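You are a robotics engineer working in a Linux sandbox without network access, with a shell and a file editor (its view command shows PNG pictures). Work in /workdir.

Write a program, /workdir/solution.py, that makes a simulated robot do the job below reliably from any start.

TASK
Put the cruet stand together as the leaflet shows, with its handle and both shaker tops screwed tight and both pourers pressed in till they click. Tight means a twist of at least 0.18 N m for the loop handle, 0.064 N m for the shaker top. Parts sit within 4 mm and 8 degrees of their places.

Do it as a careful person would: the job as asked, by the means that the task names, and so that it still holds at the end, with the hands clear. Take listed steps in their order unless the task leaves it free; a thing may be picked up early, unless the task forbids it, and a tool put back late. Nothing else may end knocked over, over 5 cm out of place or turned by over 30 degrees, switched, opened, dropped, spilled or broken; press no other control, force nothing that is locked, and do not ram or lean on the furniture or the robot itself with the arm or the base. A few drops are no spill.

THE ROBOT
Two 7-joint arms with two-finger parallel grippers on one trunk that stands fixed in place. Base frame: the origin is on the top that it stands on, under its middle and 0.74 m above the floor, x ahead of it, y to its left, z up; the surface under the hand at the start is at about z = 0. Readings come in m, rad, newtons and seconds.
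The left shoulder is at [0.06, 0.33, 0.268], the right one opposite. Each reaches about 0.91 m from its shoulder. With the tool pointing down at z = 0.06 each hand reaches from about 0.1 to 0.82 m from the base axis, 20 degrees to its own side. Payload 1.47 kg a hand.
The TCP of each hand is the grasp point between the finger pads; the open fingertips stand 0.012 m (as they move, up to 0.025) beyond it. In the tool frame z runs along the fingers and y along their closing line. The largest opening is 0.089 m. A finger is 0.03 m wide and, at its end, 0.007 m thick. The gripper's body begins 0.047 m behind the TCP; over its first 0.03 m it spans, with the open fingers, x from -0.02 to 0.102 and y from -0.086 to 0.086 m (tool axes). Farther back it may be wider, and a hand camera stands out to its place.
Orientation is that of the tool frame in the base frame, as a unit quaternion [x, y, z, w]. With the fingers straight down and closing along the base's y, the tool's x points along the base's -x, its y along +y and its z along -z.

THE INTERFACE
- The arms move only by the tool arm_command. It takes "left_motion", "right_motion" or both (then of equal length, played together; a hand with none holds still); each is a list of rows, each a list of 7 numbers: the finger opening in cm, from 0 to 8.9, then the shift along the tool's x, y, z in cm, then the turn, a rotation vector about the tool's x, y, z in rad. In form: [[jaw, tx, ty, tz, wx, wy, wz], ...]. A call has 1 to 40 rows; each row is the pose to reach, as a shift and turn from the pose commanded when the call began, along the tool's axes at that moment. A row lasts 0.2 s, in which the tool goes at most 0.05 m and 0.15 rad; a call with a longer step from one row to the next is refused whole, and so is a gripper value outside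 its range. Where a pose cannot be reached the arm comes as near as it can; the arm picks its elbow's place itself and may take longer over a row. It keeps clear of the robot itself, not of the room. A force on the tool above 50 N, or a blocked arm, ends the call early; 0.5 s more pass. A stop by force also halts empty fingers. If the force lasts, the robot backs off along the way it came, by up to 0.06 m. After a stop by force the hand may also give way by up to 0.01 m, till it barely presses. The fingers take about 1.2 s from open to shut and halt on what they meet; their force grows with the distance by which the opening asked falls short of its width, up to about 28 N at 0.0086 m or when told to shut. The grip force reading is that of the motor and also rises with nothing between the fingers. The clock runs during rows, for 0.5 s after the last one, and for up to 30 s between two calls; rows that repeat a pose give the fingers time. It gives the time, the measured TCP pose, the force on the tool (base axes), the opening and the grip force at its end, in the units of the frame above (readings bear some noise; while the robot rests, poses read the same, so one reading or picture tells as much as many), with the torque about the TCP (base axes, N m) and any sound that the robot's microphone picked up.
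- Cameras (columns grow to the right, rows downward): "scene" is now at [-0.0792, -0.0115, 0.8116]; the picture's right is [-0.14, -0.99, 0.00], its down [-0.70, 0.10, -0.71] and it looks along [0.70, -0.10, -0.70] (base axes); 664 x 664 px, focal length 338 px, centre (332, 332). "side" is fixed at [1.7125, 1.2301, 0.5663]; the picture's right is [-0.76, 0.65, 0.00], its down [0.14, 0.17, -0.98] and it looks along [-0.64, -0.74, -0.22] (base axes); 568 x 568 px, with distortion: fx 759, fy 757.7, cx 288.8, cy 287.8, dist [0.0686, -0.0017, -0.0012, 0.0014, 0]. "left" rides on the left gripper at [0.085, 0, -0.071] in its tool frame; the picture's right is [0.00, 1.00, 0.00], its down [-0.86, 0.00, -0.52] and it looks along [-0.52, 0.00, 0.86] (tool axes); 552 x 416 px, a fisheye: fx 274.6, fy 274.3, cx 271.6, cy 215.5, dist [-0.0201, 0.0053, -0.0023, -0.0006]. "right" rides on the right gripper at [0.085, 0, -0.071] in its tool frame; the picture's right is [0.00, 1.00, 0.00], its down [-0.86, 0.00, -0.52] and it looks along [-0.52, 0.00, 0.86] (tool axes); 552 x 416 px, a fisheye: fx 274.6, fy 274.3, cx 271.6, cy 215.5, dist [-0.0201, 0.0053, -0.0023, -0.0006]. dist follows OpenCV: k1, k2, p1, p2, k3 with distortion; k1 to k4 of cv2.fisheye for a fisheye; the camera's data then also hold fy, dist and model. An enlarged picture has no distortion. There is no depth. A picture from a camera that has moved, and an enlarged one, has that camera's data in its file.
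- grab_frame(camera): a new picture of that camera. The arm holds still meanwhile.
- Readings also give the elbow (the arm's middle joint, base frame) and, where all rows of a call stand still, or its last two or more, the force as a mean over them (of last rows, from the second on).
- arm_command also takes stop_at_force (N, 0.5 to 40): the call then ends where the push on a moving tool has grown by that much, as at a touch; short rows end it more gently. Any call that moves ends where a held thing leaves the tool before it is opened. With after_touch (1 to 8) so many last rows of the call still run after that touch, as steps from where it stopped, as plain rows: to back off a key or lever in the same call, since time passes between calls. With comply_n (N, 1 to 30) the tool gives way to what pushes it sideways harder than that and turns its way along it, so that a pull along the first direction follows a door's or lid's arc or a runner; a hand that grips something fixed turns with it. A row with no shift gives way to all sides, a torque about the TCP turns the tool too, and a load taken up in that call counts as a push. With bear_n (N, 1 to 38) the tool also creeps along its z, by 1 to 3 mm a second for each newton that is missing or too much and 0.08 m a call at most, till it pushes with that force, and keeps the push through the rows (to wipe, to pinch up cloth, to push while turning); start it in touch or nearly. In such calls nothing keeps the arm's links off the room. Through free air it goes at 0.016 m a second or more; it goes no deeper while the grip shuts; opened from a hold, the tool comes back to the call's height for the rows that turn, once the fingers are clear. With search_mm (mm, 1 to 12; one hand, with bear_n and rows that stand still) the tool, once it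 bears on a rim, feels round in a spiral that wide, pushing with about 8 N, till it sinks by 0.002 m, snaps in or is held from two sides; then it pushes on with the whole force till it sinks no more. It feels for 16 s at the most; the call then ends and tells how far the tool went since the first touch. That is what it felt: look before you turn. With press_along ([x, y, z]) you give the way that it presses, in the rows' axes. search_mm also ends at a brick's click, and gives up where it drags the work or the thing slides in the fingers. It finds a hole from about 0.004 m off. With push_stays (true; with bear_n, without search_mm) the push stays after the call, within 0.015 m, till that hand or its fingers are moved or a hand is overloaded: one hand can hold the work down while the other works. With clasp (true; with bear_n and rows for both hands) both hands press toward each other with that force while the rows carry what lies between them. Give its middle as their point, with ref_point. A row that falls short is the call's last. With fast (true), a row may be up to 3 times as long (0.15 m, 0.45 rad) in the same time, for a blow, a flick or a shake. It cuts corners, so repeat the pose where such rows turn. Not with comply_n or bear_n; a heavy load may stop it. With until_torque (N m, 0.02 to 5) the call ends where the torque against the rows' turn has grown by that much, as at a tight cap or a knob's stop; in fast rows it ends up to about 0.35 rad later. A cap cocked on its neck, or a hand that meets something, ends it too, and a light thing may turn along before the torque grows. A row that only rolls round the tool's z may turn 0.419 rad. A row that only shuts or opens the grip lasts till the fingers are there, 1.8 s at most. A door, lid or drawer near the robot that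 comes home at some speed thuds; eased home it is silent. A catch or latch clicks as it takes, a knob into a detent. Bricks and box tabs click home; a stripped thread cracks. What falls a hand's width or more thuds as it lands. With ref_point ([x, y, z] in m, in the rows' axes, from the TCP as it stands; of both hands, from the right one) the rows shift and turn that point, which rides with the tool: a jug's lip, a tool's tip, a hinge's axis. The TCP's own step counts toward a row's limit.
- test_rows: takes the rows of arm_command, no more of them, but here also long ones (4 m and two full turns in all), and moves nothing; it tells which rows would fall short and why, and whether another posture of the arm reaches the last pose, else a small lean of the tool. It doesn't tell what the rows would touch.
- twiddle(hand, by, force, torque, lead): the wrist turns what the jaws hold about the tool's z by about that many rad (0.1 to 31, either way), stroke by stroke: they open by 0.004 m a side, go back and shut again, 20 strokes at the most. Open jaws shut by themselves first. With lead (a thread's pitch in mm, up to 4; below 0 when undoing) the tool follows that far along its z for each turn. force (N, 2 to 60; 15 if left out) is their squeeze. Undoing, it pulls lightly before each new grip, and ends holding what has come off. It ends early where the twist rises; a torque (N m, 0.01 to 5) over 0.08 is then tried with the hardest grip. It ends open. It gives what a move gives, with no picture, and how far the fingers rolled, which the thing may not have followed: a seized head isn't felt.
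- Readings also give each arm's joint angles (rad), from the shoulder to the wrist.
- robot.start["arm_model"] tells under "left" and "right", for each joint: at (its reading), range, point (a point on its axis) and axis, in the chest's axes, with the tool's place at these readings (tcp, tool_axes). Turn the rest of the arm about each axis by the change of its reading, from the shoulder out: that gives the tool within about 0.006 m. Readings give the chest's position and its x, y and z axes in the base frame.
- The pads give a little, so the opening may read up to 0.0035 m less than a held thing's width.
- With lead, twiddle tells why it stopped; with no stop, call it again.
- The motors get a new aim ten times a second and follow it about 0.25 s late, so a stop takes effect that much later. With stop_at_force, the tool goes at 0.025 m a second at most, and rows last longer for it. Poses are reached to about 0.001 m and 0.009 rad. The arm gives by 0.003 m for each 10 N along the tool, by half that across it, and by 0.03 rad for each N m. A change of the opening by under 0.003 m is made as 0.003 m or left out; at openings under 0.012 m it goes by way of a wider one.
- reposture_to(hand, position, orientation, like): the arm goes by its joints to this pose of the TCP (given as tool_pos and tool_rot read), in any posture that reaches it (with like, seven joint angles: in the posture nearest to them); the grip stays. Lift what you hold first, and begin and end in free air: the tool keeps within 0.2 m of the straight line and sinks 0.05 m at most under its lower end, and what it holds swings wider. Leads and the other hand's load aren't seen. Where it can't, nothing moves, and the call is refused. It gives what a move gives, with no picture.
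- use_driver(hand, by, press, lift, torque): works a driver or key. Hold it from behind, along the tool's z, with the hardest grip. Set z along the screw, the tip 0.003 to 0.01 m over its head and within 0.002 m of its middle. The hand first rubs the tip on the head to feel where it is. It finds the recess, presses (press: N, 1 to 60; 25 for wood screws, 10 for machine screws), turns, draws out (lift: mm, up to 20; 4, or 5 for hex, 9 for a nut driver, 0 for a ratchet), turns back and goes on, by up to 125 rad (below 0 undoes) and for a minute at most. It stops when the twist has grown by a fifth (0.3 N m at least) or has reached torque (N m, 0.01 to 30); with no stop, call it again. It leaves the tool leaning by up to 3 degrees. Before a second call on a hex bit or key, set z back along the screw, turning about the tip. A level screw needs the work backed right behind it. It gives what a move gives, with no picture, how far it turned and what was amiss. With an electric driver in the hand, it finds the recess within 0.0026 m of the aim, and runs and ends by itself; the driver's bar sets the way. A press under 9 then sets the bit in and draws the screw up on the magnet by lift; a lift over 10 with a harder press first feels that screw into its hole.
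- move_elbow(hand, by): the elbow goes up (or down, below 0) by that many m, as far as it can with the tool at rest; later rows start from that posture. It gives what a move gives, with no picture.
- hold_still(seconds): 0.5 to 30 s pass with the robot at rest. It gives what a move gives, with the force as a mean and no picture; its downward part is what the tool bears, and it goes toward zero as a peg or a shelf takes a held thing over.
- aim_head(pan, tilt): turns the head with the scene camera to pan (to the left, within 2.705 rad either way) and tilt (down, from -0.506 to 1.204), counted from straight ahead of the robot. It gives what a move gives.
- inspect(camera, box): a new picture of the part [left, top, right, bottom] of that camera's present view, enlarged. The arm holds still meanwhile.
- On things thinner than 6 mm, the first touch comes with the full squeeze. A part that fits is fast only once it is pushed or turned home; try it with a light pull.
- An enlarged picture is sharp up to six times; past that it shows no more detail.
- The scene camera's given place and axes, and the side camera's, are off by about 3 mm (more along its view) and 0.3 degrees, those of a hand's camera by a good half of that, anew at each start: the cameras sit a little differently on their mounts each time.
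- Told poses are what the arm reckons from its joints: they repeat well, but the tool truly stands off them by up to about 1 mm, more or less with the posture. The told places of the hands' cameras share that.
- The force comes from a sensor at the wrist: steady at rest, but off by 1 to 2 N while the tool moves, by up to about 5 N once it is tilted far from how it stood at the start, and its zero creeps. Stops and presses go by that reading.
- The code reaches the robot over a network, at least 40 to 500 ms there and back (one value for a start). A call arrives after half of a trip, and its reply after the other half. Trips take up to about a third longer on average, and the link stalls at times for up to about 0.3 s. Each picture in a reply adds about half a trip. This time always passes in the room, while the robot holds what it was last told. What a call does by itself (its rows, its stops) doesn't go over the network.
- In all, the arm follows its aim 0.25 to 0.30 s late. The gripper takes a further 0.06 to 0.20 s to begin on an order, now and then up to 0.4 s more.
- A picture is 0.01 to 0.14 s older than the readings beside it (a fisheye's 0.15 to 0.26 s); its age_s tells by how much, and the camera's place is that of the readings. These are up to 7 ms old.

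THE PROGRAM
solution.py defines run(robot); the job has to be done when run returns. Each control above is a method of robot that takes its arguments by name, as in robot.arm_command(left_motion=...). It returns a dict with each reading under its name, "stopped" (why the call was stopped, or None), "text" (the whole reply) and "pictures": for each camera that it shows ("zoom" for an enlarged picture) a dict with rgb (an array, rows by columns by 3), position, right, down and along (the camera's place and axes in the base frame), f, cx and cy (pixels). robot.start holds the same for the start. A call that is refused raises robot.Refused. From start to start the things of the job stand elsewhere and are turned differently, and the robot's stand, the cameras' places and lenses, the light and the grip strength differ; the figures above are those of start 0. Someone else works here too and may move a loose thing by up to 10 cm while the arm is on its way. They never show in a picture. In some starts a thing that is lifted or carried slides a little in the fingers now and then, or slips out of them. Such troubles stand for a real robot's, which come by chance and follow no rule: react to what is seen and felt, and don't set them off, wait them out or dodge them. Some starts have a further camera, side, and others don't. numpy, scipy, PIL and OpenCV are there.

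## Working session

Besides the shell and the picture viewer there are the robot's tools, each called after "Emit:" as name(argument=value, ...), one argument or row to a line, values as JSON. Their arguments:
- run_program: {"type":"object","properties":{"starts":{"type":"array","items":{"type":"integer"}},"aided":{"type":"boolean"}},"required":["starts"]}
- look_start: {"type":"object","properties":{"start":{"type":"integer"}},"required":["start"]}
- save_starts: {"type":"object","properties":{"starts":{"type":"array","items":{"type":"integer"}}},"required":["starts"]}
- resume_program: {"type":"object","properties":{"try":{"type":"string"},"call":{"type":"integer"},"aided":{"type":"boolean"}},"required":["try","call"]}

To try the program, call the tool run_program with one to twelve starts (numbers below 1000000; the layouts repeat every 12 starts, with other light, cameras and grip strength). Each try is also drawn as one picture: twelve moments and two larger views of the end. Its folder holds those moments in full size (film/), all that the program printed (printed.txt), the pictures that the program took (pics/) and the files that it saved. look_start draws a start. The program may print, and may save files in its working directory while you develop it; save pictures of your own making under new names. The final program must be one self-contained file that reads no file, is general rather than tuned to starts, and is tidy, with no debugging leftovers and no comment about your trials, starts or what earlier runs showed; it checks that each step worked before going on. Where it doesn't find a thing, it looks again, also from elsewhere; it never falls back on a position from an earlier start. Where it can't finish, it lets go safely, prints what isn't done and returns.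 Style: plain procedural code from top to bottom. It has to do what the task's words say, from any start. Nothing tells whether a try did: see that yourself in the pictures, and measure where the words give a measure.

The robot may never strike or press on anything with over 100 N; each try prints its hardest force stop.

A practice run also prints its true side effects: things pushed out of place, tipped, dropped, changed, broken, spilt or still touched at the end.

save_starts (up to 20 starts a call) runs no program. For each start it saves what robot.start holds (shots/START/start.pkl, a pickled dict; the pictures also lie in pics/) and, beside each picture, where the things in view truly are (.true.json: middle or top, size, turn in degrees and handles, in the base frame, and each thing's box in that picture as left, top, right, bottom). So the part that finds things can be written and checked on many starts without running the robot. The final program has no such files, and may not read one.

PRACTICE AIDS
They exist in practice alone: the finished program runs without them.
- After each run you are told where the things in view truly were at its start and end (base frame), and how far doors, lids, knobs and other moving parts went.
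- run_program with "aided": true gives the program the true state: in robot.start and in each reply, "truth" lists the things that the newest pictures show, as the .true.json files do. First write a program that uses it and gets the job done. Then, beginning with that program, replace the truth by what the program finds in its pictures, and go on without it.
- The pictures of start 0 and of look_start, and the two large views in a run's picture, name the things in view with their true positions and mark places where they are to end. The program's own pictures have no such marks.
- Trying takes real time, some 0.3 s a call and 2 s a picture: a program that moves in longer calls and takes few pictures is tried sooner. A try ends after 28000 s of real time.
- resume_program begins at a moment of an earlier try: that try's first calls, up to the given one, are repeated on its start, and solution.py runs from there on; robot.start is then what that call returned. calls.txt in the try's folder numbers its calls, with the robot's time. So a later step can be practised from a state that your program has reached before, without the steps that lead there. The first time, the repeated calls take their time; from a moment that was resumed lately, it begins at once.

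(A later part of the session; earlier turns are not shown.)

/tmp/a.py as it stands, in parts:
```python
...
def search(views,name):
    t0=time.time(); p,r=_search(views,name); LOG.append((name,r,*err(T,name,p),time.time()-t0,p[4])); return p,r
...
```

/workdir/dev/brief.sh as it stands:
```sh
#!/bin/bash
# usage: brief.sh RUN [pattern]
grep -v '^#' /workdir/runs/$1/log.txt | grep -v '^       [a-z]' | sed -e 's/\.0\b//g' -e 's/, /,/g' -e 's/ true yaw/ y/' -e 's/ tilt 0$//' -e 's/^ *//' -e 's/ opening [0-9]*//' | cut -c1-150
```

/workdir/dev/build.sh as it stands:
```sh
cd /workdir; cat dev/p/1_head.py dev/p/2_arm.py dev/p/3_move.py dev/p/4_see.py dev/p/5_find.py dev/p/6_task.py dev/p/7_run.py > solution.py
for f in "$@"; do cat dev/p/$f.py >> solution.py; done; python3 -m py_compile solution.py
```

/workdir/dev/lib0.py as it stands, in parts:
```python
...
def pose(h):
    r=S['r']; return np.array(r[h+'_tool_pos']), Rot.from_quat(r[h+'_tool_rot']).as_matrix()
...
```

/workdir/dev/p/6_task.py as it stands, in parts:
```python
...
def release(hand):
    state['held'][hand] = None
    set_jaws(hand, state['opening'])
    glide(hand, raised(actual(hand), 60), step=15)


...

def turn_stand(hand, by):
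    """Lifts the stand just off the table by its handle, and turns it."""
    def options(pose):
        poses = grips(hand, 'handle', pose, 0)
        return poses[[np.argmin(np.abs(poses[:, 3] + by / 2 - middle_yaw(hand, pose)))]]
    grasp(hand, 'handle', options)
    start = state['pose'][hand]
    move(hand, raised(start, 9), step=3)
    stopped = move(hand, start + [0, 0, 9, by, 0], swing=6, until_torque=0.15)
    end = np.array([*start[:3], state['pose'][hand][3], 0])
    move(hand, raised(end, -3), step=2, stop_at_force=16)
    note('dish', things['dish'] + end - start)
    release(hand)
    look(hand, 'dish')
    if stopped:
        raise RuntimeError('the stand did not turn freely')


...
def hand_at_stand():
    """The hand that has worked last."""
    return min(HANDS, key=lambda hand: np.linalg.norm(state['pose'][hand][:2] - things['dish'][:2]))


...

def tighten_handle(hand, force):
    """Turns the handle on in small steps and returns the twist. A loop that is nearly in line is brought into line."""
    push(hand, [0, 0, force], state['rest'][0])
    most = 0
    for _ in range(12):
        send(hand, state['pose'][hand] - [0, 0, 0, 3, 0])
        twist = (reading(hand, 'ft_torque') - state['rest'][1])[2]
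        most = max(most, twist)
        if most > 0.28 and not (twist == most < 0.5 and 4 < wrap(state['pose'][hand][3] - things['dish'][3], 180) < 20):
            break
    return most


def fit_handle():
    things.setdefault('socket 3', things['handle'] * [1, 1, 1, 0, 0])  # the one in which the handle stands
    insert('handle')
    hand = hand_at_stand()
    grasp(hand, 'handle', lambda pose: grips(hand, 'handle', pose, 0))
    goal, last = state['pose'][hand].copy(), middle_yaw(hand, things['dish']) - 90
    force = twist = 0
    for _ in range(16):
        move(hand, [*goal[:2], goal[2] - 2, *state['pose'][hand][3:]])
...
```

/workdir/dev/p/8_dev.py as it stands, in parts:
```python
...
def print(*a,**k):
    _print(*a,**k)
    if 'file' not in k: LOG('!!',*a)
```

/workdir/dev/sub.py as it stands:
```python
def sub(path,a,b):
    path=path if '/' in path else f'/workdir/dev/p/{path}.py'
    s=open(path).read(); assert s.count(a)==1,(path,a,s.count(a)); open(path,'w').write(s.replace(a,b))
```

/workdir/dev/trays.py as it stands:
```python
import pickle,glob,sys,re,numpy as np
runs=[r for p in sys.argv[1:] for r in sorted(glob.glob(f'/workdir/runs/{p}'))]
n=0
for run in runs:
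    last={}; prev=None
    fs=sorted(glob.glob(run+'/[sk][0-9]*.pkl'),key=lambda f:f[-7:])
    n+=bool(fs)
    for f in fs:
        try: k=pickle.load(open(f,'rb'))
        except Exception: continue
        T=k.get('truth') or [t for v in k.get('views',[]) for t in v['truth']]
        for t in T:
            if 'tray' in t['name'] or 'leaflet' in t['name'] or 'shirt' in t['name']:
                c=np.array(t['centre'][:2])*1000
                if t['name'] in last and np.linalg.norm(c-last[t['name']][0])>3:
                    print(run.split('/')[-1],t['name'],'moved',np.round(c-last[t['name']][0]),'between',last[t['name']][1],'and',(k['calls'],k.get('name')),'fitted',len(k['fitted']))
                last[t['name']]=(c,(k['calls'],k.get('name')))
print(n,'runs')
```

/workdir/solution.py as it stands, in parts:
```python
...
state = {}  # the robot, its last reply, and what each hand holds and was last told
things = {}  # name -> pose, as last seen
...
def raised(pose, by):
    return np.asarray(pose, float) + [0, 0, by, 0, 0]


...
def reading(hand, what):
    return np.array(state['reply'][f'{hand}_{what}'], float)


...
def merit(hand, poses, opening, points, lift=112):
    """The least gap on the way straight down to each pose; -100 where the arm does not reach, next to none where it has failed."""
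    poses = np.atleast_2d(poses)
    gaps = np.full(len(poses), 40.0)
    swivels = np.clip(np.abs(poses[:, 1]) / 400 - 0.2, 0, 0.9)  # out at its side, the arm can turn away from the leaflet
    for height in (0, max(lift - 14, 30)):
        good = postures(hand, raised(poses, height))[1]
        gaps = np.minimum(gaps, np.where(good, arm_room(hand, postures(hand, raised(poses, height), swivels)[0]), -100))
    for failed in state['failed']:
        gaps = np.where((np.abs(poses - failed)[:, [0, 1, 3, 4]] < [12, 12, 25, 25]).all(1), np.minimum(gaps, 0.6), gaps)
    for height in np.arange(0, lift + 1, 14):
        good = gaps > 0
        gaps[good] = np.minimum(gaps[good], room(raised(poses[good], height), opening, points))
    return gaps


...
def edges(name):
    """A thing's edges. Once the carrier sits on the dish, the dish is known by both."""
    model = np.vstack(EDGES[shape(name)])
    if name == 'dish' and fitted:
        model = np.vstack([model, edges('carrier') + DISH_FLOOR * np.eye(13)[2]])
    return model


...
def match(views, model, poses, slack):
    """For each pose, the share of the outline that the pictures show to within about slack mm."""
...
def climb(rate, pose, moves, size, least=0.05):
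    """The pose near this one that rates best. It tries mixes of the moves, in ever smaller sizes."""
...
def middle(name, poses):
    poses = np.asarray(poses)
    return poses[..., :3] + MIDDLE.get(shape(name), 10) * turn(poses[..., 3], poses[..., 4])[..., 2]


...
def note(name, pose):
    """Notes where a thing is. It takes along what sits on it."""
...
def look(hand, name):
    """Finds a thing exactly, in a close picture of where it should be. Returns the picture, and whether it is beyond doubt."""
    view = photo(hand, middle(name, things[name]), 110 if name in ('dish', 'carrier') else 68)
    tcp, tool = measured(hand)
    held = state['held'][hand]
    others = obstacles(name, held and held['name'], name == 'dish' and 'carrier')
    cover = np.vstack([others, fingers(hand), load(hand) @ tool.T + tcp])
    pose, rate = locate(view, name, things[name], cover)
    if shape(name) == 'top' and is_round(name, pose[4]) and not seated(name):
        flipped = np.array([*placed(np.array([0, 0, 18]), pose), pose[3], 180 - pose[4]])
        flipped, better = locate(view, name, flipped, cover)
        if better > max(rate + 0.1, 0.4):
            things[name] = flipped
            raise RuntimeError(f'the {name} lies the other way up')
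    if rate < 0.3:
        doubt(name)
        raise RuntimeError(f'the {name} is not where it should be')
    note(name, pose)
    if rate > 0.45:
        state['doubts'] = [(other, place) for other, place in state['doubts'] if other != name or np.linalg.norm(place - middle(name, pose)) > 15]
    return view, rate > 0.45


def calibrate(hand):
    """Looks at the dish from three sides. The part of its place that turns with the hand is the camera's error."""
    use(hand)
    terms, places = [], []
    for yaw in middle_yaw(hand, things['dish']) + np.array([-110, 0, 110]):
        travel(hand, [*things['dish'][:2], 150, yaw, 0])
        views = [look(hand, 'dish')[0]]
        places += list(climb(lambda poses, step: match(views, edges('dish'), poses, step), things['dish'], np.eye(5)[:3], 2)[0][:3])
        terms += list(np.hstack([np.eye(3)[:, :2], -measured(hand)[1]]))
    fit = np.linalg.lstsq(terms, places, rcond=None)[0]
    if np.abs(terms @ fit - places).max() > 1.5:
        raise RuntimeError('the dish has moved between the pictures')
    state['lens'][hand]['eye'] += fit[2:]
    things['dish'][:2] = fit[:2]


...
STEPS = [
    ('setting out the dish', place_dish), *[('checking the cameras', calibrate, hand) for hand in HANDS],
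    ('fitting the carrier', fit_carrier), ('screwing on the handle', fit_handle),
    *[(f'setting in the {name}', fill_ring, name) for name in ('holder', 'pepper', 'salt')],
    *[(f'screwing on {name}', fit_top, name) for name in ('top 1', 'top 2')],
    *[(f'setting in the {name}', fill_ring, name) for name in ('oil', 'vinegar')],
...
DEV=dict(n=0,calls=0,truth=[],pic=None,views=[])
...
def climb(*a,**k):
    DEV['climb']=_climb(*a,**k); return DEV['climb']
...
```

Emit:
run_program(
  starts=[129,130,131,132,133,134,135,136],
  aided=true,
)

```text
start 129: the program ran to its end; ended at 1246 s after 672 calls; force stops 0; side effects: none; picture: runs/059_start129/film.png
truly, at the start (base frame, m): cruet stand dish middle [0.589, -0.125, 0.044], turned -151.0 degrees; ring carrier middle [0.476, -0.408, 0.038], turned 87.0 degrees; oil cruet middle [0.633, -0.362, 0.059], turned 87.0 degrees; vinegar cruet middle [0.463, 0.099, 0.059], turned 90.0 degrees; salt shaker middle [0.563, 0.099, 0.035], turned 90.0 degrees; pepper shaker middle [0.629, -0.442, 0.035], turned 87.0 degrees; toothpick holder middle [0.653, 0.093, 0.038], turned 90.0 degrees; loop handle middle [0.565, -0.513, 0.052], turned 87.0 degrees; pourer middle [0.527, 0.221, 0.016], turned -136.0 degrees; pourer middle [0.449, 0.318, 0.014], turned 109.0 degrees; shaker top middle [0.624, 0.272, 0.013], turned 17.0 degrees; shaker top middle [0.58, 0.18, 0.013], turned 35.0 degrees; cruet leaflet middle [0.231, -0.037, 0.133], turned 98.0 degrees; right cruet tray middle [0.563, 0.169, 0.008], turned 90.0 degrees
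truly, at the end (base frame, m): cruet stand dish middle [0.502, -0.113, 0.044], turned -131.0 degrees; ring carrier middle [0.497, -0.108, 0.04], turned -131.0 degrees; oil cruet middle [0.549, -0.106, 0.061], turned 99.0 degrees; vinegar cruet middle [0.501, -0.159, 0.061], turned 59.0 degrees; salt shaker middle [0.513, -0.061, 0.037], turned 60.0 degrees; pepper shaker middle [0.451, -0.132, 0.037], turned -165.0 degrees; toothpick holder middle [0.464, -0.081, 0.04], turned 158.0 degrees; loop handle middle [0.502, -0.113, 0.122], turned -131.0 degrees; pourer middle [0.549, -0.106, 0.131], turned 63.0 degrees; pourer middle [0.501, -0.159, 0.131], turned -107.0 degrees; shaker top middle [0.513, -0.061, 0.065], turned -93.0 degrees; shaker top middle [0.451, -0.132, 0.065], turned 27.0 degrees; red staff t-shirt middle [0.513, 0.487, 0.044], its own corners (two of the hem, then the upper outer ends) [[0.521, 0.392, 0.005], [0.494, 0.497, 0.002], [0.642, 0.406, 0.012], [0.453, 0.417, 0.001]], the middle of its top edge [0.545, 0.597, 0.005], 12% lying open; left cruet tray middle [0.529, -0.431, 0.01], turned 87.0 degrees
Mishap: the fingers did not get hold of the pepper.
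The cruet stand is together.

start 130: the program ran to its end; ended at 1224 s after 641 calls; force stops 0; side effects: none; picture: runs/059_start130/film.png
truly, at the start (base frame, m): cruet stand dish middle [0.637, -0.096, 0.044], turned 179.0 degrees; ring carrier middle [0.498, -0.452, 0.038], turned 80.0 degrees; oil cruet middle [0.659, -0.424, 0.059], turned 80.0 degrees; vinegar cruet middle [0.456, 0.109, 0.059], turned 87.0 degrees; salt shaker middle [0.556, 0.105, 0.035], turned 87.0 degrees; pepper shaker middle [0.646, -0.502, 0.035], turned 80.0 degrees; toothpick holder middle [0.646, 0.095, 0.038], turned 87.0 degrees; loop handle middle [0.574, -0.566, 0.052], turned 80.0 degrees; pourer middle [0.459, 0.224, 0.016], turned -68.0 degrees; pourer middle [0.51, 0.162, 0.016], turned 151.0 degrees; shaker top middle [0.583, 0.154, 0.013], turned 40.0 degrees; shaker top middle [0.664, 0.191, 0.013], turned 177.0 degrees; cruet leaflet middle [0.232, -0.117, 0.133], turned 92.0 degrees; right cruet tray middle [0.56, 0.175, 0.008], turned 87.0 degrees; red staff t-shirt middle [0.512, 0.487, 0.044], its own corners (two of the hem, then the upper outer ends) [[0.521, 0.393, 0.005], [0.493, 0.497, 0.002], [0.642, 0.406, 0.012], [0.453, 0.417, 0.001]], the middle of its top edge [0.545, 0.598, 0.005], 12% lying open
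truly, at the end (base frame, m): cruet stand dish middle [0.502, -0.1, 0.044], turned -132.0 degrees; ring carrier middle [0.497, -0.095, 0.04], turned -131.0 degrees; oil cruet middle [0.549, -0.092, 0.061], turned 99.0 degrees; vinegar cruet middle [0.502, -0.147, 0.061], turned 56.0 degrees; salt shaker middle [0.514, -0.048, 0.037], turned 95.0 degrees; pepper shaker middle [0.451, -0.119, 0.037], turned -54.0 degrees; toothpick holder middle [0.465, -0.067, 0.04], turned -64.0 degrees; loop handle middle [0.502, -0.1, 0.122], turned -130.0 degrees; pourer middle [0.549, -0.092, 0.131], turned 60.0 degrees; pourer middle [0.502, -0.147, 0.131], turned -132.0 degrees; shaker top middle [0.514, -0.048, 0.065], turned -152.0 degrees; shaker top middle [0.451, -0.119, 0.065], turned -161.0 degrees; red staff t-shirt middle [0.512, 0.487, 0.044], its own corners (two of the hem, then the upper outer ends) [[0.521, 0.393, 0.005], [0.493, 0.497, 0.002], [0.642, 0.406, 0.012], [0.453, 0.417, 0.001]], the middle of its top edge [0.545, 0.598, 0.005], 12% lying open; left cruet tray middle [0.548, -0.481, 0.01], turned 80.0 degrees
Mishap: the fingers did not get hold of the top 2.
The cruet stand is together.

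start 131: the program ran to its end; ended at 1267 s after 701 calls; force stops 0; side effects: none; picture: runs/059_start131/film.png
truly, at the start (base frame, m): cruet stand dish middle [0.524, -0.066, 0.044], turned 64.0 degrees; ring carrier middle [0.431, -0.323, 0.038], turned 92.0 degrees; oil cruet middle [0.583, -0.263, 0.059], turned 92.0 degrees; vinegar cruet middle [0.397, 0.255, 0.059], turned 90.0 degrees; salt shaker middle [0.497, 0.255, 0.035], turned 90.0 degrees; pepper shaker middle [0.586, -0.343, 0.035], turned 92.0 degrees; toothpick holder middle [0.587, 0.25, 0.038], turned 90.0 degrees; loop handle middle [0.528, -0.42, 0.052], turned 92.0 degrees; pourer middle [0.514, 0.468, 0.014], turned 93.0 degrees; pourer middle [0.442, 0.425, 0.016], turned -75.0 degrees; shaker top middle [0.478, 0.334, 0.013], turned 153.0 degrees; shaker top middle [0.401, 0.365, 0.013], turned -43.0 degrees; cruet leaflet middle [0.164, 0.015, 0.133], turned 88.0 degrees; right cruet tray middle [0.497, 0.325, 0.008], turned 90.0 degrees; red staff t-shirt middle [0.463, 0.637, 0.044], its own corners (two of the hem, then the upper outer ends) [[0.472, 0.542, 0.005], [0.444, 0.647, 0.002], [0.592, 0.556, 0.012], [0.403, 0.567, 0.001]], the middle of its top edge [0.495, 0.748, 0.005], 12% lying open; left cruet tray middle [0.486, -0.341, 0.01], turned 92.0 degrees
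truly, at the end (base frame, m): cruet stand dish middle [0.505, 0.009, 0.044], turned 97.0 degrees; ring carrier middle [0.505, 0.017, 0.04], turned -173.0 degrees; oil cruet middle [0.546, -0.016, 0.061], turned 22.0 degrees; vinegar cruet middle [0.473, -0.025, 0.061], turned -32.0 degrees; salt shaker middle [0.55, 0.041, 0.037], turned 15.0 degrees; pepper shaker middle [0.454, 0.03, 0.037], turned -138.0 degrees; toothpick holder middle [0.5, 0.06, 0.04], turned -102.0 degrees; loop handle middle [0.505, 0.009, 0.122], turned -171.0 degrees; pourer middle [0.546, -0.016, 0.131], turned 148.0 degrees; pourer middle [0.473, -0.025, 0.131], turned -139.0 degrees; shaker top middle [0.55, 0.041, 0.065], turned 168.0 degrees; shaker top middle [0.454, 0.03, 0.065], turned -90.0 degrees; red staff t-shirt middle [0.463, 0.637, 0.044], its own corners (two of the hem, then the upper outer ends) [[0.472, 0.542, 0.005], [0.444, 0.647, 0.002], [0.592, 0.556, 0.012], [0.403, 0.567, 0.001]], the middle of its top edge [0.495, 0.748, 0.005], 12% lying open; left cruet tray middle [0.486, -0.341, 0.01], turned 92.0 degrees; right cruet tray middle [0.497, 0.325, 0.008], turned 90.0 degrees
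The cruet stand is together.

start 132: the program ran to its end; ended at 1088 s after 593 calls; force stops 0; side effects: none; picture: runs/059_start132/film.png
truly, at the start (base frame, m): cruet stand dish middle [0.567, -0.191, 0.044], turned -154.0 degrees; ring carrier middle [0.497, -0.463, 0.038], turned 78.0 degrees; oil cruet middle [0.66, -0.443, 0.059], turned 78.0 degrees; vinegar cruet middle [0.447, 0.105, 0.059], turned 90.0 degrees; salt shaker middle [0.547, 0.105, 0.035], turned 90.0 degrees; pepper shaker middle [0.642, -0.521, 0.035], turned 78.0 degrees; toothpick holder middle [0.637, 0.1, 0.038], turned 90.0 degrees; loop handle middle [0.568, -0.581, 0.052], turned 78.0 degrees; pourer middle [0.484, 0.172, 0.016], turned -130.0 degrees; pourer middle [0.447, 0.282, 0.016], turned -134.0 degrees; shaker top middle [0.542, 0.334, 0.009], turned -163.0 degrees; shaker top middle [0.647, 0.332, 0.009], turned 12.0 degrees; cruet leaflet middle [0.222, -0.08, 0.133], turned 88.0 degrees; right cruet tray middle [0.547, 0.175, 0.008], turned 90.0 degrees; red staff t-shirt middle [0.513, 0.487, 0.044], its own corners (two of the hem, then the upper outer ends) [[0.521, 0.392, 0.005], [0.494, 0.497, 0.002], [0.642, 0.406, 0.012], [0.453, 0.417, 0.001]], the middle of its top edge [0.545, 0.597, 0.005], 12% lying open; left cruet tray middle [0.546, -0.494, 0.01], turned 78.0 degrees
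truly, at the end (base frame, m): cruet stand dish middle [0.505, -0.103, 0.044], turned -112.0 degrees; ring carrier middle [0.497, -0.1, 0.04], turned -112.0 degrees; oil cruet middle [0.545, -0.081, 0.061], turned 118.0 degrees; vinegar cruet middle [0.52, -0.149, 0.061], turned 70.0 degrees; salt shaker middle [0.499, -0.05, 0.037], turned 85.0 degrees; pepper shaker middle [0.464, -0.138, 0.037], turned 10.0 degrees; toothpick holder middle [0.458, -0.085, 0.04], turned -42.0 degrees; loop handle middle [0.505, -0.103, 0.122], turned -109.0 degrees; pourer middle [0.545, -0.081, 0.131], turned 39.0 degrees; pourer middle [0.52, -0.149, 0.131], turned -116.0 degrees; shaker top middle [0.499, -0.05, 0.065], turned -65.0 degrees; shaker top middle [0.464, -0.138, 0.065], turned -105.0 degrees; red staff t-shirt middle [0.513, 0.487, 0.044], its own corners (two of the hem, then the upper outer ends) [[0.521, 0.392, 0.005], [0.494, 0.497, 0.002], [0.642, 0.406, 0.012], [0.453, 0.417, 0.001]], the middle of its top edge [0.545, 0.597, 0.005], 12% lying open; left cruet tray middle [0.546, -0.494, 0.01], turned 78.0 degrees
The cruet stand is together.

start 133: the program ran to its end; ended at 1220 s after 676 calls; force stops 0; side effects: none; picture: runs/059_start133/film.png
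truly, at the start (base frame, m): cruet stand dish middle [0.516, 0.138, 0.044], turned 177.0 degrees; ring carrier middle [0.425, -0.17, 0.038], turned 99.0 degrees; oil cruet middle [0.569, -0.092, 0.059], turned 99.0 degrees; vinegar cruet middle [0.411, 0.348, 0.059], turned 90.0 degrees; salt shaker middle [0.511, 0.349, 0.035], turned 90.0 degrees; pepper shaker middle [0.581, -0.171, 0.035], turned 99.0 degrees; toothpick holder middle [0.601, 0.344, 0.038], turned 90.0 degrees; loop handle middle [0.533, -0.254, 0.052], turned 99.0 degrees; pourer middle [0.417, 0.42, 0.016], turned 71.0 degrees; pourer middle [0.606, 0.579, 0.012], turned 175.0 degrees; shaker top middle [0.495, 0.446, 0.013], turned 137.0 degrees; shaker top middle [0.565, 0.394, 0.013], turned 75.0 degrees; right cruet tray middle [0.511, 0.419, 0.008], turned 90.0 degrees; cruet leaflet middle [0.169, 0.005, 0.133], turned 89.0 degrees; left cruet tray middle [0.482, -0.181, 0.01], turned 99.0 degrees; red staff t-shirt middle [0.463, 0.737, 0.044], its own corners (two of the hem, then the upper outer ends) [[0.472, 0.642, 0.005], [0.444, 0.747, 0.002], [0.592, 0.656, 0.012], [0.403, 0.667, 0.001]], the middle of its top edge [0.495, 0.848, 0.005], 12% lying open
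truly, at the end (base frame, m): cruet stand dish middle [0.489, 0.097, 0.044], turned -131.0 degrees; ring carrier middle [0.483, 0.102, 0.04], turned -131.0 degrees; oil cruet middle [0.536, 0.105, 0.061], turned 78.0 degrees; vinegar cruet middle [0.49, 0.05, 0.061], turned 20.0 degrees; salt shaker middle [0.501, 0.151, 0.037], turned 64.0 degrees; pepper shaker middle [0.439, 0.079, 0.037], turned -125.0 degrees; toothpick holder middle [0.452, 0.13, 0.04], turned -100.0 degrees; loop handle middle [0.489, 0.097, 0.122], turned 54.0 degrees; pourer middle [0.536, 0.105, 0.131], turned 38.0 degrees; pourer middle [0.49, 0.05, 0.131], turned -137.0 degrees; shaker top middle [0.501, 0.151, 0.065], turned -119.0 degrees; shaker top middle [0.439, 0.079, 0.065], turned -98.0 degrees; right cruet tray middle [0.511, 0.419, 0.008], turned 90.0 degrees; red staff t-shirt middle [0.463, 0.737, 0.044], its own corners (two of the hem, then the upper outer ends) [[0.472, 0.642, 0.005], [0.444, 0.747, 0.002], [0.592, 0.656, 0.012], [0.403, 0.667, 0.001]], the middle of its top edge [0.495, 0.848, 0.005], 12% lying open; left cruet tray middle [0.482, -0.181, 0.01], turned 99.0 degrees
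Mishap: the dish is not where it should be.
Mishap: the pourer 1 has slipped out of the fingers.
The cruet stand is together.

start 134: the program ran to its end; ended at 1086 s after 602 calls; force stops 0; side effects: none; picture: runs/059_start134/film.png
truly, at the start (base frame, m): cruet stand dish middle [0.638, -0.126, 0.044], turned -172.0 degrees; ring carrier middle [0.466, -0.446, 0.038], turned 86.0 degrees; oil cruet middle [0.624, -0.401, 0.059], turned 86.0 degrees; vinegar cruet middle [0.447, 0.105, 0.059], turned 90.0 degrees; salt shaker middle [0.547, 0.105, 0.035], turned 90.0 degrees; pepper shaker middle [0.619, -0.481, 0.035], turned 86.0 degrees; toothpick holder middle [0.637, 0.1, 0.038], turned 90.0 degrees; loop handle middle [0.554, -0.552, 0.052], turned 86.0 degrees; pourer middle [0.598, 0.222, 0.016], turned -60.0 degrees; pourer middle [0.594, 0.294, 0.017], turned -76.0 degrees; shaker top middle [0.491, 0.182, 0.013], turned -74.0 degrees; shaker top middle [0.505, 0.341, 0.009], turned 60.0 degrees; cruet leaflet middle [0.223, -0.061, 0.133], turned 90.0 degrees; right cruet tray middle [0.547, 0.175, 0.008], turned 90.0 degrees; red staff t-shirt middle [0.513, 0.487, 0.044], its own corners (two of the hem, then the upper outer ends) [[0.521, 0.392, 0.005], [0.494, 0.497, 0.002], [0.642, 0.406, 0.012], [0.453, 0.417, 0.001]], the middle of its top edge [0.545, 0.597, 0.005], 12% lying open
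truly, at the end (base frame, m): cruet stand dish middle [0.499, -0.102, 0.044], turned -131.0 degrees; ring carrier middle [0.493, -0.096, 0.04], turned -131.0 degrees; oil cruet middle [0.545, -0.094, 0.061], turned 105.0 degrees; vinegar cruet middle [0.498, -0.148, 0.061], turned 60.0 degrees; salt shaker middle [0.511, -0.049, 0.037], turned 74.0 degrees; pepper shaker middle [0.448, -0.121, 0.037], turned -53.0 degrees; toothpick holder middle [0.461, -0.068, 0.04], turned 169.0 degrees; loop handle middle [0.499, -0.102, 0.122], turned -129.0 degrees; pourer middle [0.545, -0.094, 0.131], turned 60.0 degrees; pourer middle [0.498, -0.148, 0.131], turned -132.0 degrees; shaker top middle [0.511, -0.049, 0.065], turned 170.0 degrees; shaker top middle [0.448, -0.121, 0.065], turned -78.0 degrees; red staff t-shirt middle [0.513, 0.487, 0.044], its own corners (two of the hem, then the upper outer ends) [[0.521, 0.392, 0.005], [0.494, 0.497, 0.002], [0.642, 0.406, 0.012], [0.453, 0.417, 0.001]], the middle of its top edge [0.545, 0.597, 0.005], 12% lying open; left cruet tray middle [0.519, -0.469, 0.01], turned 86.0 degrees
The cruet stand is together.

start 135: the program ran to its end; ended at 1182 s after 617 calls; force stops 0; side effects: none; picture: runs/059_start135/film.png
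truly, at the start (base frame, m): cruet stand dish middle [0.522, -0.132, 0.044], turned 4.0 degrees; ring carrier middle [0.448, -0.5, 0.038], turned 91.0 degrees; oil cruet middle [0.601, -0.443, 0.059], turned 91.0 degrees; vinegar cruet middle [0.447, 0.105, 0.059], turned 90.0 degrees; salt shaker middle [0.547, 0.105, 0.035], turned 90.0 degrees; pepper shaker middle [0.602, -0.523, 0.035], turned 91.0 degrees; toothpick holder middle [0.637, 0.1, 0.038], turned 90.0 degrees; loop handle middle [0.543, -0.599, 0.052], turned 91.0 degrees; pourer middle [0.543, 0.19, 0.016], turned -87.0 degrees; pourer middle [0.451, 0.175, 0.016], turned 150.0 degrees; shaker top middle [0.599, 0.204, 0.013], turned -80.0 degrees; shaker top middle [0.484, 0.338, 0.009], turned -84.0 degrees; cruet leaflet middle [0.227, -0.126, 0.133], turned 88.0 degrees; right cruet tray middle [0.547, 0.175, 0.008], turned 90.0 degrees; red staff t-shirt middle [0.513, 0.487, 0.044], its own corners (two of the hem, then the upper outer ends) [[0.521, 0.392, 0.005], [0.494, 0.497, 0.002], [0.642, 0.406, 0.012], [0.453, 0.417, 0.001]], the middle of its top edge [0.545, 0.597, 0.005], 12% lying open
truly, at the end (base frame, m): cruet stand dish middle [0.504, -0.1, 0.044], turned -32.0 degrees; ring carrier middle [0.509, -0.093, 0.04], turned 148.0 degrees; oil cruet middle [0.52, -0.144, 0.061], turned 26.0 degrees; vinegar cruet middle [0.458, -0.107, 0.061], turned -30.0 degrees; salt shaker middle [0.557, -0.102, 0.037], turned -33.0 degrees; pepper shaker middle [0.48, -0.053, 0.037], turned -77.0 degrees; toothpick holder middle [0.531, -0.057, 0.04], turned 88.0 degrees; loop handle middle [0.504, -0.1, 0.122], turned 151.0 degrees; pourer middle [0.52, -0.144, 0.131], turned -129.0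 degrees; pourer middle [0.458, -0.107, 0.131], turned -179.0 degrees; shaker top middle [0.48, -0.053, 0.065], turned 153.0 degrees; shaker top middle [0.557, -0.102, 0.065], turned -106.0 degrees; red staff t-shirt middle [0.513, 0.487, 0.044], its own corners (two of the hem, then the upper outer ends) [[0.521, 0.392, 0.005], [0.494, 0.497, 0.002], [0.642, 0.406, 0.012], [0.453, 0.417, 0.001]], the middle of its top edge [0.545, 0.597, 0.005], 12% lying open; left cruet tray middle [0.502, -0.519, 0.01], turned 91.0 degrees
Mishap: the stand did not turn freely.
The cruet stand is together.

start 136: the program ran to its end; ended at 1282 s after 605 calls; force stops 0; side effects: none; picture: runs/059_start136/film.png
truly, at the start (base frame, m): cruet stand dish middle [0.627, -0.085, 0.044], turned -78.0 degrees; ring carrier middle [0.467, -0.416, 0.038], turned 93.0 degrees; oil cruet middle [0.619, -0.354, 0.059], turned 93.0 degrees; vinegar cruet middle [0.447, 0.105, 0.059], turned 90.0 degrees; salt shaker middle [0.547, 0.105, 0.035], turned 90.0 degrees; pepper shaker middle [0.622, -0.434, 0.035], turned 93.0 degrees; toothpick holder middle [0.637, 0.1, 0.038], turned 90.0 degrees; loop handle middle [0.566, -0.511, 0.052], turned 93.0 degrees; pourer middle [0.485, 0.283, 0.016], turned -39.0 degrees; pourer middle [0.657, 0.176, 0.016], turned 58.0 degrees; shaker top middle [0.592, 0.344, 0.009], turned -152.0 degrees; shaker top middle [0.556, 0.157, 0.013], turned -49.0 degrees; cruet leaflet middle [0.219, -0.264, 0.133], turned 91.0 degrees; right cruet tray middle [0.547, 0.175, 0.008], turned 90.0 degrees
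truly, at the end (base frame, m): cruet stand dish middle [0.503, -0.102, 0.044], turned -42.0 degrees; ring carrier middle [0.497, -0.096, 0.04], turned -133.0 degrees; oil cruet middle [0.549, -0.095, 0.061], turned 101.0 degrees; vinegar cruet middle [0.5, -0.148, 0.061], turned 50.0 degrees; salt shaker middle [0.516, -0.05, 0.037], turned 73.0 degrees; pepper shaker middle [0.451, -0.119, 0.037], turned -61.0 degrees; toothpick holder middle [0.466, -0.067, 0.04], turned 170.0 degrees; loop handle middle [0.503, -0.102, 0.122], turned -126.0 degrees; pourer middle [0.5, -0.148, 0.131], turned -107.0 degrees; pourer middle [0.549, -0.095, 0.131], turned 40.0 degrees; shaker top middle [0.516, -0.05, 0.065], turned -49.0 degrees; shaker top middle [0.451, -0.119, 0.065], turned -23.0 degrees; red staff t-shirt middle [0.513, 0.487, 0.044], its own corners (two of the hem, then the upper outer ends) [[0.521, 0.392, 0.005], [0.494, 0.497, 0.002], [0.642, 0.406, 0.012], [0.453, 0.417, 0.001]], the middle of its top edge [0.545, 0.597, 0.005], 12% lying open; left cruet tray middle [0.522, -0.434, 0.01], turned 93.0 degrees; cruet leaflet middle [0.219, -0.264, 0.133], turned 91.0 degrees
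The cruet stand is together.
```

```bash
cd /workdir; python3 dev/trays.py '059*'; cat > dev/mis.sh <<'E'
#!/bin/bash
# usage: mis.sh RUN [before] [after]
grep -B${2:-5} -A${3:-0} '^!! Mishap' /workdir/runs/$1/log.txt | sed -e 's/ \[[-0-9.]*, [-0-9.]*, [-0-9.]*, [-0-9.]*, [-0-9.]*, [-0-9.]*, [-0-9.]*\]//' -e 's/, /,/g' -e 's/\.0\b//g' -e 's/^ *//' | cut -c1-190
E
for s in 129 130 133 135; do echo "== $s"; bash dev/mis.sh 059_start$s 6; bash dev/brief.sh 059_start$s | grep -A4 '^!! Mishap' | grep -v '^!!'; done
```

```text
8 runs
== 129
LOOK k036 pepper [629.5,-442.8,4,0,0] rate 0.70 moved 3.1 ERR [0.5,-0.8,0] true yaw 87 tilt 0
#207 415 grasp<insert r [629.2,-442.6,122.4,160,-20.1] F[-1,-0.1,0.2] T0.02 w43.5
LOOK k037 pepper [628.9,-442.4,4,0,0] rate 0.69 moved 0.7 ERR [-0.1,-0.4,0] true yaw 87 tilt 0
#209 416 grasp<insert r [628.9,-442.7,102.8,160,-20.1] F[-1.1,0.1,0] T0.03 w43.5
#210 419 grasp<insert r [629.5,-442.8,67.4,160,-20.1] F[-1.1,0,0.4] T0.03 w43.5
#211 420 set_jaws<grasp r [629.5,-442.9,67.5,160,-20.1] F[-1.1,0,0.2] T0.02 w0
!! Mishap: the fingers did not get hold of the pepper.
search pepper 0.91
SURVEY s038 missing [] 17 s
GRASP right [558,-406.5,67.7,-180,-20] gap 13.5
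LOOK k039 pepper [558.2,-406.2,4,0,0] rate 0.66 moved 0.4 ERR [1.2,-0.2,0] y 84
== 130
#328 672 grasp<insert l [663.3,190.3,89.1,-149.9,30.1] F[0.9,0.3,1.2] T0.02 w43.7
LOOK k061 top 2 [663.6,190,4,0,0] rate 0.72 moved 0.8 ERR [-0.4,-1,0] true yaw 177 tilt 0
LOOK k062 top 2 [664.9,190.1,22,0,180] rate 0.39 moved 2 ERR [0.9,-0.9,0] true yaw 177 tilt 0
#330 674 grasp<insert l [663.6,190.3,68.3,-149.9,30.1] F[0.6,0.3,1.3] T0.02 w43.2
#331 676 grasp<insert l [663.4,189.9,34,-149.9,30.1] F[0.8,0.1,1.5] T0.02 w43.2
#332 678 set_jaws<grasp l [663.3,189.9,34,-149.9,30.1] F[0.9,-0.1,1.5] T0.04 w0
!! Mishap: the fingers did not get hold of the top 2.
search top 2 0.76
SURVEY s063 missing [] 16 s
GRASP left [567,205,33.7,110,30] gap 18.7
LOOK k064 top 2 [565.4,204.6,4,0,0] rate 0.76 moved 1.7 ERR [-1.6,-0.4,0] y -178
== 133
pourer 2 [410,395.5,16,70.5,90] ERR [2,1,0] true yaw 71 tilt 90
GRASP left [518.1,139.4,75,180,0] gap 37.6 opening 40
#38 72 set_elbow<travel l [469.7,479.8,339.8,179.8,14.9] F[-0.2,-0.4,0.2] T0 w39.5
#39 73 set_elbow<travel l [469.7,479.7,339.8,179.8,14.9] F[-0.2,-0.5,0.1] T0.02 w39.5
#40 76 travel<grasp l [518,139.3,135.1,-179.9,-0] F[-0.1,-0.2,0.6] T-0.01 w39.5
LOOK k003 dish [505.8,144.2,0,0,0] rate 0.02 moved 13.3 ERR [52.8,50.2,0] true yaw 175 tilt 0
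!! Mishap: the dish is not where it should be.
--
LOOK k088 pourer 1 [632.4,576.9,12,174.9,90] rate 0.69 moved 0.4 ERR [-0.5,0.3,0] true yaw 175 tilt 90
#530 984 grasp<take_lying l [607.6,578.9,74.4,175.2,-0] F[0.2,0.1,0.6] T0.01 w31.2
#531 986 grasp<take_lying l [608.3,578.8,39.3,174.7,0.1] F[0.2,-0.1,0.9] T0.02 w31.2
#532 988 set_jaws<grasp l [608.3,578.8,39.4,174.7,0.1] F[0.2,-0.2,0.9] T0.01 w22.5
#533 992 travel<put_down l [609.3,579.3,67,174.7,0.1] F[0.1,0.2,0.4] T0 w22.5
#534 994 travel<put_down l [518.7,453.9,72.9,179.9,0] F[0.1,0.2,0.5] T0.01 w0 stopped in row 8 (left hand): the held thing left the tool
!! Mishap: the pourer 1 has slipped out of the fingers.
search dish 0.91
SURVEY s004 missing [] 3 s
GRASP left [436.8,82.8,75,180,0] gap 40
LOOK k005 dish [437.6,82.5,0,0,0] rate 0.78 moved 0.9 ERR [2.6,0.5,0] y 174
--
search pourer 1 0.73
SURVEY s089 missing [] 11 s
GRASP left [536.9,447.9,37.3,171,0] gap 26.4
LOOK k090 pourer 1 [547.7,445.6,16,170.6,90] rate 0.66 moved 0.6 ERR [0.1,-0,0] y -100 tilt 90
== 135
#370 736 turn_stand<present l [503.3,-100.3,160.8,-168.1,0.1] F[0.8,-1.6,0.3] T0.23 w7.6 stopped in row 2 (left hand): TORQUE
#371 738 turn_stand<present l [503.3,-100.3,160.8,-168.3,0.2] F[-0.1,-0.3,0.7] T0.02 w7.6 stopped in row 6 (left hand): TOUCH
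#372 741 set_jaws<release l [504.7,-100.7,163,-168.7,0.4] F[0.1,-0.8,-0.2] T-0.01 w40
#373 743 release<turn_stand l [505.6,-101.6,225.3,-169.3,0.2] F[0.2,-1,-0.1] T-0.01 w40
#374 744 release<turn_stand l [504.5,-100.4,223,-168.7,0.4] F[0.2,-1,0] T-0.01 w40
LOOK k068 dish [502.9,-100.6,0,-171,0] rate 0.63 moved 0.5 ERR [0.9,0.4,0] true yaw 9 tilt 0
!! Mishap: the stand did not turn freely.
search top 2 0.26
SURVEY s069 missing [] 39 s
GRASP right [453.7,-83,91.7,-210,30] gap 7.8
LOOK k070 top 2 [455.6,-84.3,62,169.3,0] rate 0.53 moved 2.3 ERR [3.6,-1.3,0] y -131
```

```bash
cd /workdir; bash dev/mis.sh 059_start135 18 | head -15; bash dev/brief.sh 059_start135 | awk '/STEP fit_top \(.top 2/{f=1} /STEP fill_ring \(.oil/{f=0} f'; grep -E "turn_stand" runs/059_start135/log.txt | sed -e 's/ \[[-0-9.]*, [-0-9.]*, [-0-9.]*, [-0-9.]*, [-0-9.]*, [-0-9.]*, [-0-9.]*\]//' | grep -E "^#[0-9]+ [0-9]+ turn_stand" | cut -c1-170; grep tighten_handle runs/059_start135/log.txt | cut -c1-120
```

```text
#359 720 set_jaws<release l [453.8,-82.9,92.1,170,30.2] F[1.1,0.2,0] T-0.04 w44.5
#360 722 release<deliver l [453.9,-82.6,152.1,170,30.2] F[1.1,0.1,-0.2] T-0.04 w44.5
LOOK k065 top 2 [453.4,-83.3,62,169.9,0] rate 0.71 moved 0.3 ERR [0.4,-0.3,0] true yaw -131 tilt 0
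GRASP left [502.3,-99.6,150,191.6,0] gap 40 opening 40
#362 726 travel<grasp l [501.8,-100.5,209.6,-168.5,-0.1] F[0.1,-0.8,-0.3] T-0.01 w40.3
LOOK k066 dish [503,-100.3,0,-170.4,0] rate 0.63 moved 1 ERR [1,-0.3,0] true yaw 10 tilt 0
#364 727 grasp<turn_stand l [503,-100.4,204.9,-168.5,0] F[0.1,-0.7,-0.1] T-0.01 w40.3
LOOK k067 dish [503.2,-100.3,0,-170.6,0] rate 0.64 moved 0.1 ERR [1.2,-0.3,0] true yaw 10 tilt 0
#366 729 grasp<turn_stand l [503.5,-100.6,184.7,-169,-0.1] F[0.1,-0.9,0.1] T-0.01 w40.3
#367 731 grasp<turn_stand l [502.8,-100.1,149.8,-169,-0.1] F[0.3,-0.9,0.1] T-0.01 w40.3
#368 733 set_jaws<grasp l [502.8,-100.2,150,-168.9,-0.1] F[0.3,-1.4,0] T0.08 w8.1
#369 736 turn_stand<present l [503.3,-100.3,160.8,-169,0.1] F[1.2,-1.5,4.8] T-0.01 w7.6
#370 736 turn_stand<present l [503.3,-100.3,160.8,-168.1,0.1] F[0.8,-1.6,0.3] T0.23 w7.6 stopped in row 2 (left hand): TORQUE
#371 738 turn_stand<present l [503.3,-100.3,160.8,-168.3,0.2] F[-0.1,-0.3,0.7] T0.02 w7.6 stopped in row 6 (left hand): TOUCH
#372 741 set_jaws<release l [504.7,-100.7,163,-168.7,0.4] F[0.1,-0.8,-0.2] T-0.01 w40
== STEP fit_top ('top 2',) a058 after call 341
GRASP left [600,203,33.7,220,30] gap 20
LOOK k059 top 2 [599.6,204.6,4,0,0] rate 0.77 moved 1.7 ERR [0.6,0.6,0] y -80
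LOOK k060 top 2 [600.9,204.9,22,0,180] rate 0.39 moved 2.1 ERR [1.9,0.9,0] y -80
LOOK k061 top 2 [599.5,204,4,0,0] rate 0.79 moved 0.6 ERR [0.5,0,0] y -80
LOOK k062 top 2 [600.8,204.5,22,0,180] rate 0.41 moved 1.1 ERR [1.8,0.5,0] y -80
INHAND k063 top 2 shift [0,0,0.1] rate 0.81 ERR [1,-0.2,-0] y -130
LOOK k064 pepper [453.1,-83.2,6,-0,0] rate 0.79 moved 2.3 ERR [0.1,-0.2,0] y 0
LOWER short 0.2 aside [-0.1,-0.3]
LOOK k065 top 2 [453.4,-83.3,62,169.9,0] rate 0.71 moved 0.3 ERR [0.4,-0.3,0] y -131
GRASP left [502.3,-99.6,150,191.6,0] gap 40
LOOK k066 dish [503,-100.3,0,-170.4,0] rate 0.63 moved 1 ERR [1,-0.3,0] y 10
LOOK k067 dish [503.2,-100.3,0,-170.6,0] rate 0.64 moved 0.1 ERR [1.2,-0.3,0] y 10
LOOK k068 dish [502.9,-100.6,0,-171,0] rate 0.63 moved 0.5 ERR [0.9,0.4,0] y 9
!! Mishap: the stand did not turn freely.
search top 2 0.26
SURVEY s069 missing [] 39 s
GRASP right [453.7,-83,91.7,-210,30] gap 7.8
LOOK k070 top 2 [455.6,-84.3,62,169.3,0] rate 0.53 moved 2.3 ERR [3.6,-1.3,0] y -131
LOOK k071 top 2 [455.7,-84.8,62,169.3,0] rate 0.52 moved 0.5 ERR [3.7,-1.8,0] y -131
LOOK k072 top 2 [458.2,-84.5,56.4,169.3,0] rate 0.55 moved 2.5 ERR [4.2,-3.5,0.4] y -167
#369 736 turn_stand<present l [503.3, -100.3, 160.8, -169.0, 0.1] F[1.2, -1.5, 4.8] T-0.01 w7.6
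#370 736 turn_stand<present l [503.3, -100.3, 160.8, -168.1, 0.1] F[0.8, -1.6, 0.3] T0.23 w7.6 stopped in row 2 (left hand): TORQUE
#371 738 turn_stand<present l [503.3, -100.3, 160.8, -168.3, 0.2] F[-0.1, -0.3, 0.7] T0.02 w7.6 stopped in row 6 (left hand): TOUCH
#575 1099 turn_stand<present l [503.6, -99.8, 153.5, -169.3, 0.1] F[0.4, -0.9, -13.0] T-0.02 w8.1
#576 1102 turn_stand<present l [504.1, -100.3, 153.9, 150.7, 0.0] F[0.3, -1.0, -13.0] T-0.01 w8.1
#577 1104 turn_stand<present l [504.7, -99.9, 150.5, 150.6, -0.1] F[-4.4, 5.2, -0.2] T-0.07 w8.1
#172 362 push<tighten_handle r [502.4, -99.4, 149.7, -157.0, 0.0] F[-2.4, -1.5, 5.7] T-0.01 w8.1 [0.71, 0.19, -0.24, 2.0
#173 363 push<tighten_handle r [502.4, -99.4, 149.7, -157.0, 0.0] F[-2.2, -1.6, 5.7] T0.0 w8.1 [0.71, 0.19, -0.24, 2.05,
#174 365 push<tighten_handle r [502.4, -99.4, 149.7, -157.0, 0.1] F[1.9, 1.4, 2.8] T-0.02 w8.1 [0.71, 0.19, -0.24, 2.05,
#175 366 push<tighten_handle r [502.4, -99.4, 149.7, -157.0, 0.1] F[0.3, -0.8, 5.0] T0.02 w8.1 [0.71, 0.19, -0.24, 2.05,
#176 367 tighten_handle<fit_handle r [502.4, -99.4, 149.7, -159.6, 0.1] F[0.4, -0.9, 5.1] T0.15 w8.1 [0.71, 0.19, -0.24,
#177 368 tighten_handle<fit_handle r [502.4, -99.4, 149.7, -162.6, 0.1] F[0.5, -0.7, 5.3] T0.19 w8.1 [0.71, 0.19, -0.24,
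#178 369 tighten_handle<fit_handle r [502.4, -99.4, 149.7, -165.3, 0.1] F[0.5, -1.1, 5.1] T0.26 w8.1 [0.72, 0.19, -0.25,
#179 370 tighten_handle<fit_handle r [502.4, -99.4, 149.7, -168.4, 0.1] F[0.6, -1.4, 5.1] T0.3 w8.1 [0.72, 0.19, -0.25, 
```

```bash
cd /workdir; python3 - <<'E'
import glob,re,numpy as np
W=[];B=[];N=[]
for f in sorted(glob.glob('runs/0[45]*/log.txt')):
    L=[l for l in open(f) if l[0]=='#']; n=0
    for i,l in enumerate(L[:-2]):
        if ' turn_stand<' in l and 'set_jaws<grasp' in L[i-1]:
            F=lambda l: float(re.search(r'F\[.*?, .*?, (.*?)\]',l)[1]); Y=lambda l: float(re.search(r'\[.*?, .*?, .*?, (.*?),',l)[1])
            W.append(round(F(L[i-3])-F(l),1)); B.append(round((Y(L[i+1])-Y(l)+180)%360-180)); n+=1
    N.append(n)
print(sorted(W)); print(sorted(B)); print(np.bincount(N))
E
```

```text
[-4.7, 1.9, 7.7, 7.8, 8.0, 8.1, 8.1, 8.1, 8.2, 8.4, 8.4, 8.6, 8.6, 8.6, 8.6, 8.6, 8.7, 8.7, 8.9, 8.9, 8.9, 9.0, 9.0, 9.1, 9.1, 9.1, 9.1, 9.2, 9.2, 9.2, 9.3, 9.3, 9.3, 9.3, 9.3, 9.3, 9.3, 9.3, 9.3, 9.4, 9.4, 9.4, 9.4, 9.4, 9.5, 9.5, 9.5, 9.5, 9.5, 9.5, 9.5, 9.6, 9.6, 9.6, 9.6, 9.6, 9.6, 9.6, 9.6, 9.7, 9.7, 9.7, 9.7, 9.7, 9.7, 9.7, 9.7, 9.8, 9.8, 9.9, 9.9, 9.9, 10.0, 10.0, 10.2, 10.2, 10.2, 10.3, 10.4, 10.4, 10.4, 11.3, 11.3, 11.3, 11.5, 12.7, 12.7, 12.8, 12.8, 12.8, 12.8, 12.8, 12.8, 12.8, 12.8, 12.9, 12.9, 12.9, 12.9, 12.9, 12.9, 13.0, 13.0, 13.0, 13.0, 13.0, 13.1, 13.1, 13.1, 13.1, 13.1, 13.1, 13.1, 13.2, 13.2, 13.2, 13.2, 13.2, 13.2, 13.2, 13.2, 13.2, 13.2, 13.2, 13.2, 13.2, 13.2, 13.2, 13.2, 13.3, 13.3, 13.3, 13.3, 13.3, 13.4, 13.4, 13.4, 13.5, 13.6, 13.6, 13.8]
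[-100, -80, -80, -80, -60, -60, -60, -40, -40, -40, -40, -40, -40, -40, -40, -40, -40, -40, -40, -40, -40, -40, -40, -40, -40, -40, -40, -40, -40, -20, -20, -20, -20, -20, -20, -20, -20, -20, -20, -20, -20, -20, -20, -20, -20, -20, -20, -20, -20, -20, -20, -20, -20, -20, -20, -20, -20, -20, -20, -20, -20, -20, -20, -20, -20, -20, -20, -20, -19, -8, 1, 20, 20, 20, 20, 20, 20, 20, 20, 20, 20, 20, 20, 20, 20, 20, 20, 20, 20, 20, 20, 40, 40, 40, 40, 40, 40, 40, 40, 40, 40, 40, 40, 40, 40, 40, 40, 40, 40, 40, 40, 40, 40, 40, 40, 40, 40, 40, 40, 40, 40, 40, 40, 40, 40, 40, 40, 40, 40, 40, 60, 60, 60, 60, 60, 80, 80, 80, 90, 90, 100]
[28  7 14 25  2  2  1  1]
```

```bash
cd /workdir; python3 - <<'E'
exec(open('/workdir/dev/sub.py').read())
sub('6_task', """    stopped = move(hand, start + [0, 0, 9, by, 0], swing=6, until_torque=0.15)
""", """    weight = (state['rest'][0] - reading(hand, 'ft_force'))[2]
    stopped = weight < 4 or move(hand, start + [0, 0, 9, by, 0], swing=6, until_torque=0.15)
""")
sub('6_task', """    note('dish', things['dish'] + end - start)
    release(hand)
""", """    note('dish', things['dish'] + end - start)
    if stopped and by > 0:  # a blocked turn this way can loosen the handle
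        tighten_handle(hand, 10)
    release(hand)
""")
s=open('dev/p/6_task.py').read()
a=s.index('def tighten_handle'); b=s.index('def fit_handle')
fn=s[a:b]; s=s[:a]+s[b:]
s=s.replace('def turn_stand(',fn+'def turn_stand(')
open('dev/p/6_task.py','w').write(s)
sub('2_arm', '''"""The least gap on the way straight down to each pose; -100 where the arm does not reach, next to none where it has failed."""''',
 '''"""The least gap on the way straight down to each pose; -100 out of reach, and next to none where it has failed."""''')
sub('5_find', """        state['doubts'] = [(other, place) for other, place in state['doubts'] if other != name or np.linalg.norm(place - middle(name, pose)) > 15]
""", """        state['doubts'] = [(other, place) for other, place in state['doubts']
                           if other != name or np.linalg.norm(place - middle(name, pose)) > 15]
""")
sub('5_find', """        places += list(climb(lambda poses, step: match(views, edges('dish'), poses, step), things['dish'], np.eye(5)[:3], 2)[0][:3])
""", """        pose, _ = climb(lambda poses, step: match(views, edges('dish'), poses, step), things['dish'], np.eye(5)[:3], 2)
        places += list(pose[:3])
""")
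E
cp dev/p/9_exp.py dev/p/9_slide.py
cat > dev/p/9_exp.py <<'E'

# ---- practice: blocked turns of the stand
_move=move
def move(hand,goal,*a,**k):
    if sys._getframe(1).f_code.co_name=='turn_stand' and 'until_torque' in k and DEV.get('block'):
        DEV['block']=False; half=(state['pose'][hand]+goal)/2; _move(hand,half,*a,**k); _move(hand,raised(half,-9.5),step=3); goal=raised(goal,-9.5)
    return _move(hand,goal,*a,**k)
def blocked(by):
    if DEV.get('done',{}).get(len(DEV.setdefault('seq',[]))): return
    n=len(DEV['seq']); DEV.setdefault('done',{})[n]=True; DEV['block']=True
    try: turn_stand(hand_at_stand(),by)
    except RuntimeError as e: print('blocked:',e)
    DEV['seq'].append(by); look(hand_at_stand(),'handle')
STEPS[5:]=[('b',blocked,40),STEPS[5],STEPS[6],STEPS[7],('b',blocked,40),('b',blocked,-40),('b',blocked,60)]
E
bash dev/build.sh 8_dev 9_exp; sed -n '/^def turn_stand/,/^def present/p' solution.py
```

```text
def turn_stand(hand, by):
    """Lifts the stand just off the table by its handle, and turns it."""
    def options(pose):
        poses = grips(hand, 'handle', pose, 0)
        return poses[[np.argmin(np.abs(poses[:, 3] + by / 2 - middle_yaw(hand, pose)))]]
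    grasp(hand, 'handle', options)
    start = state['pose'][hand]
    move(hand, raised(start, 9), step=3)
    weight = (state['rest'][0] - reading(hand, 'ft_force'))[2]
    stopped = weight < 4 or move(hand, start + [0, 0, 9, by, 0], swing=6, until_torque=0.15)
    end = np.array([*start[:3], state['pose'][hand][3], 0])
    move(hand, raised(end, -3), step=2, stop_at_force=16)
    note('dish', things['dish'] + end - start)
    if stopped and by > 0:  # a blocked turn this way can loosen the handle
        tighten_handle(hand, 10)
    release(hand)
    look(hand, 'dish')
    if stopped:
        raise RuntimeError('the stand did not turn freely')


def present(hand, rate, enough):
```

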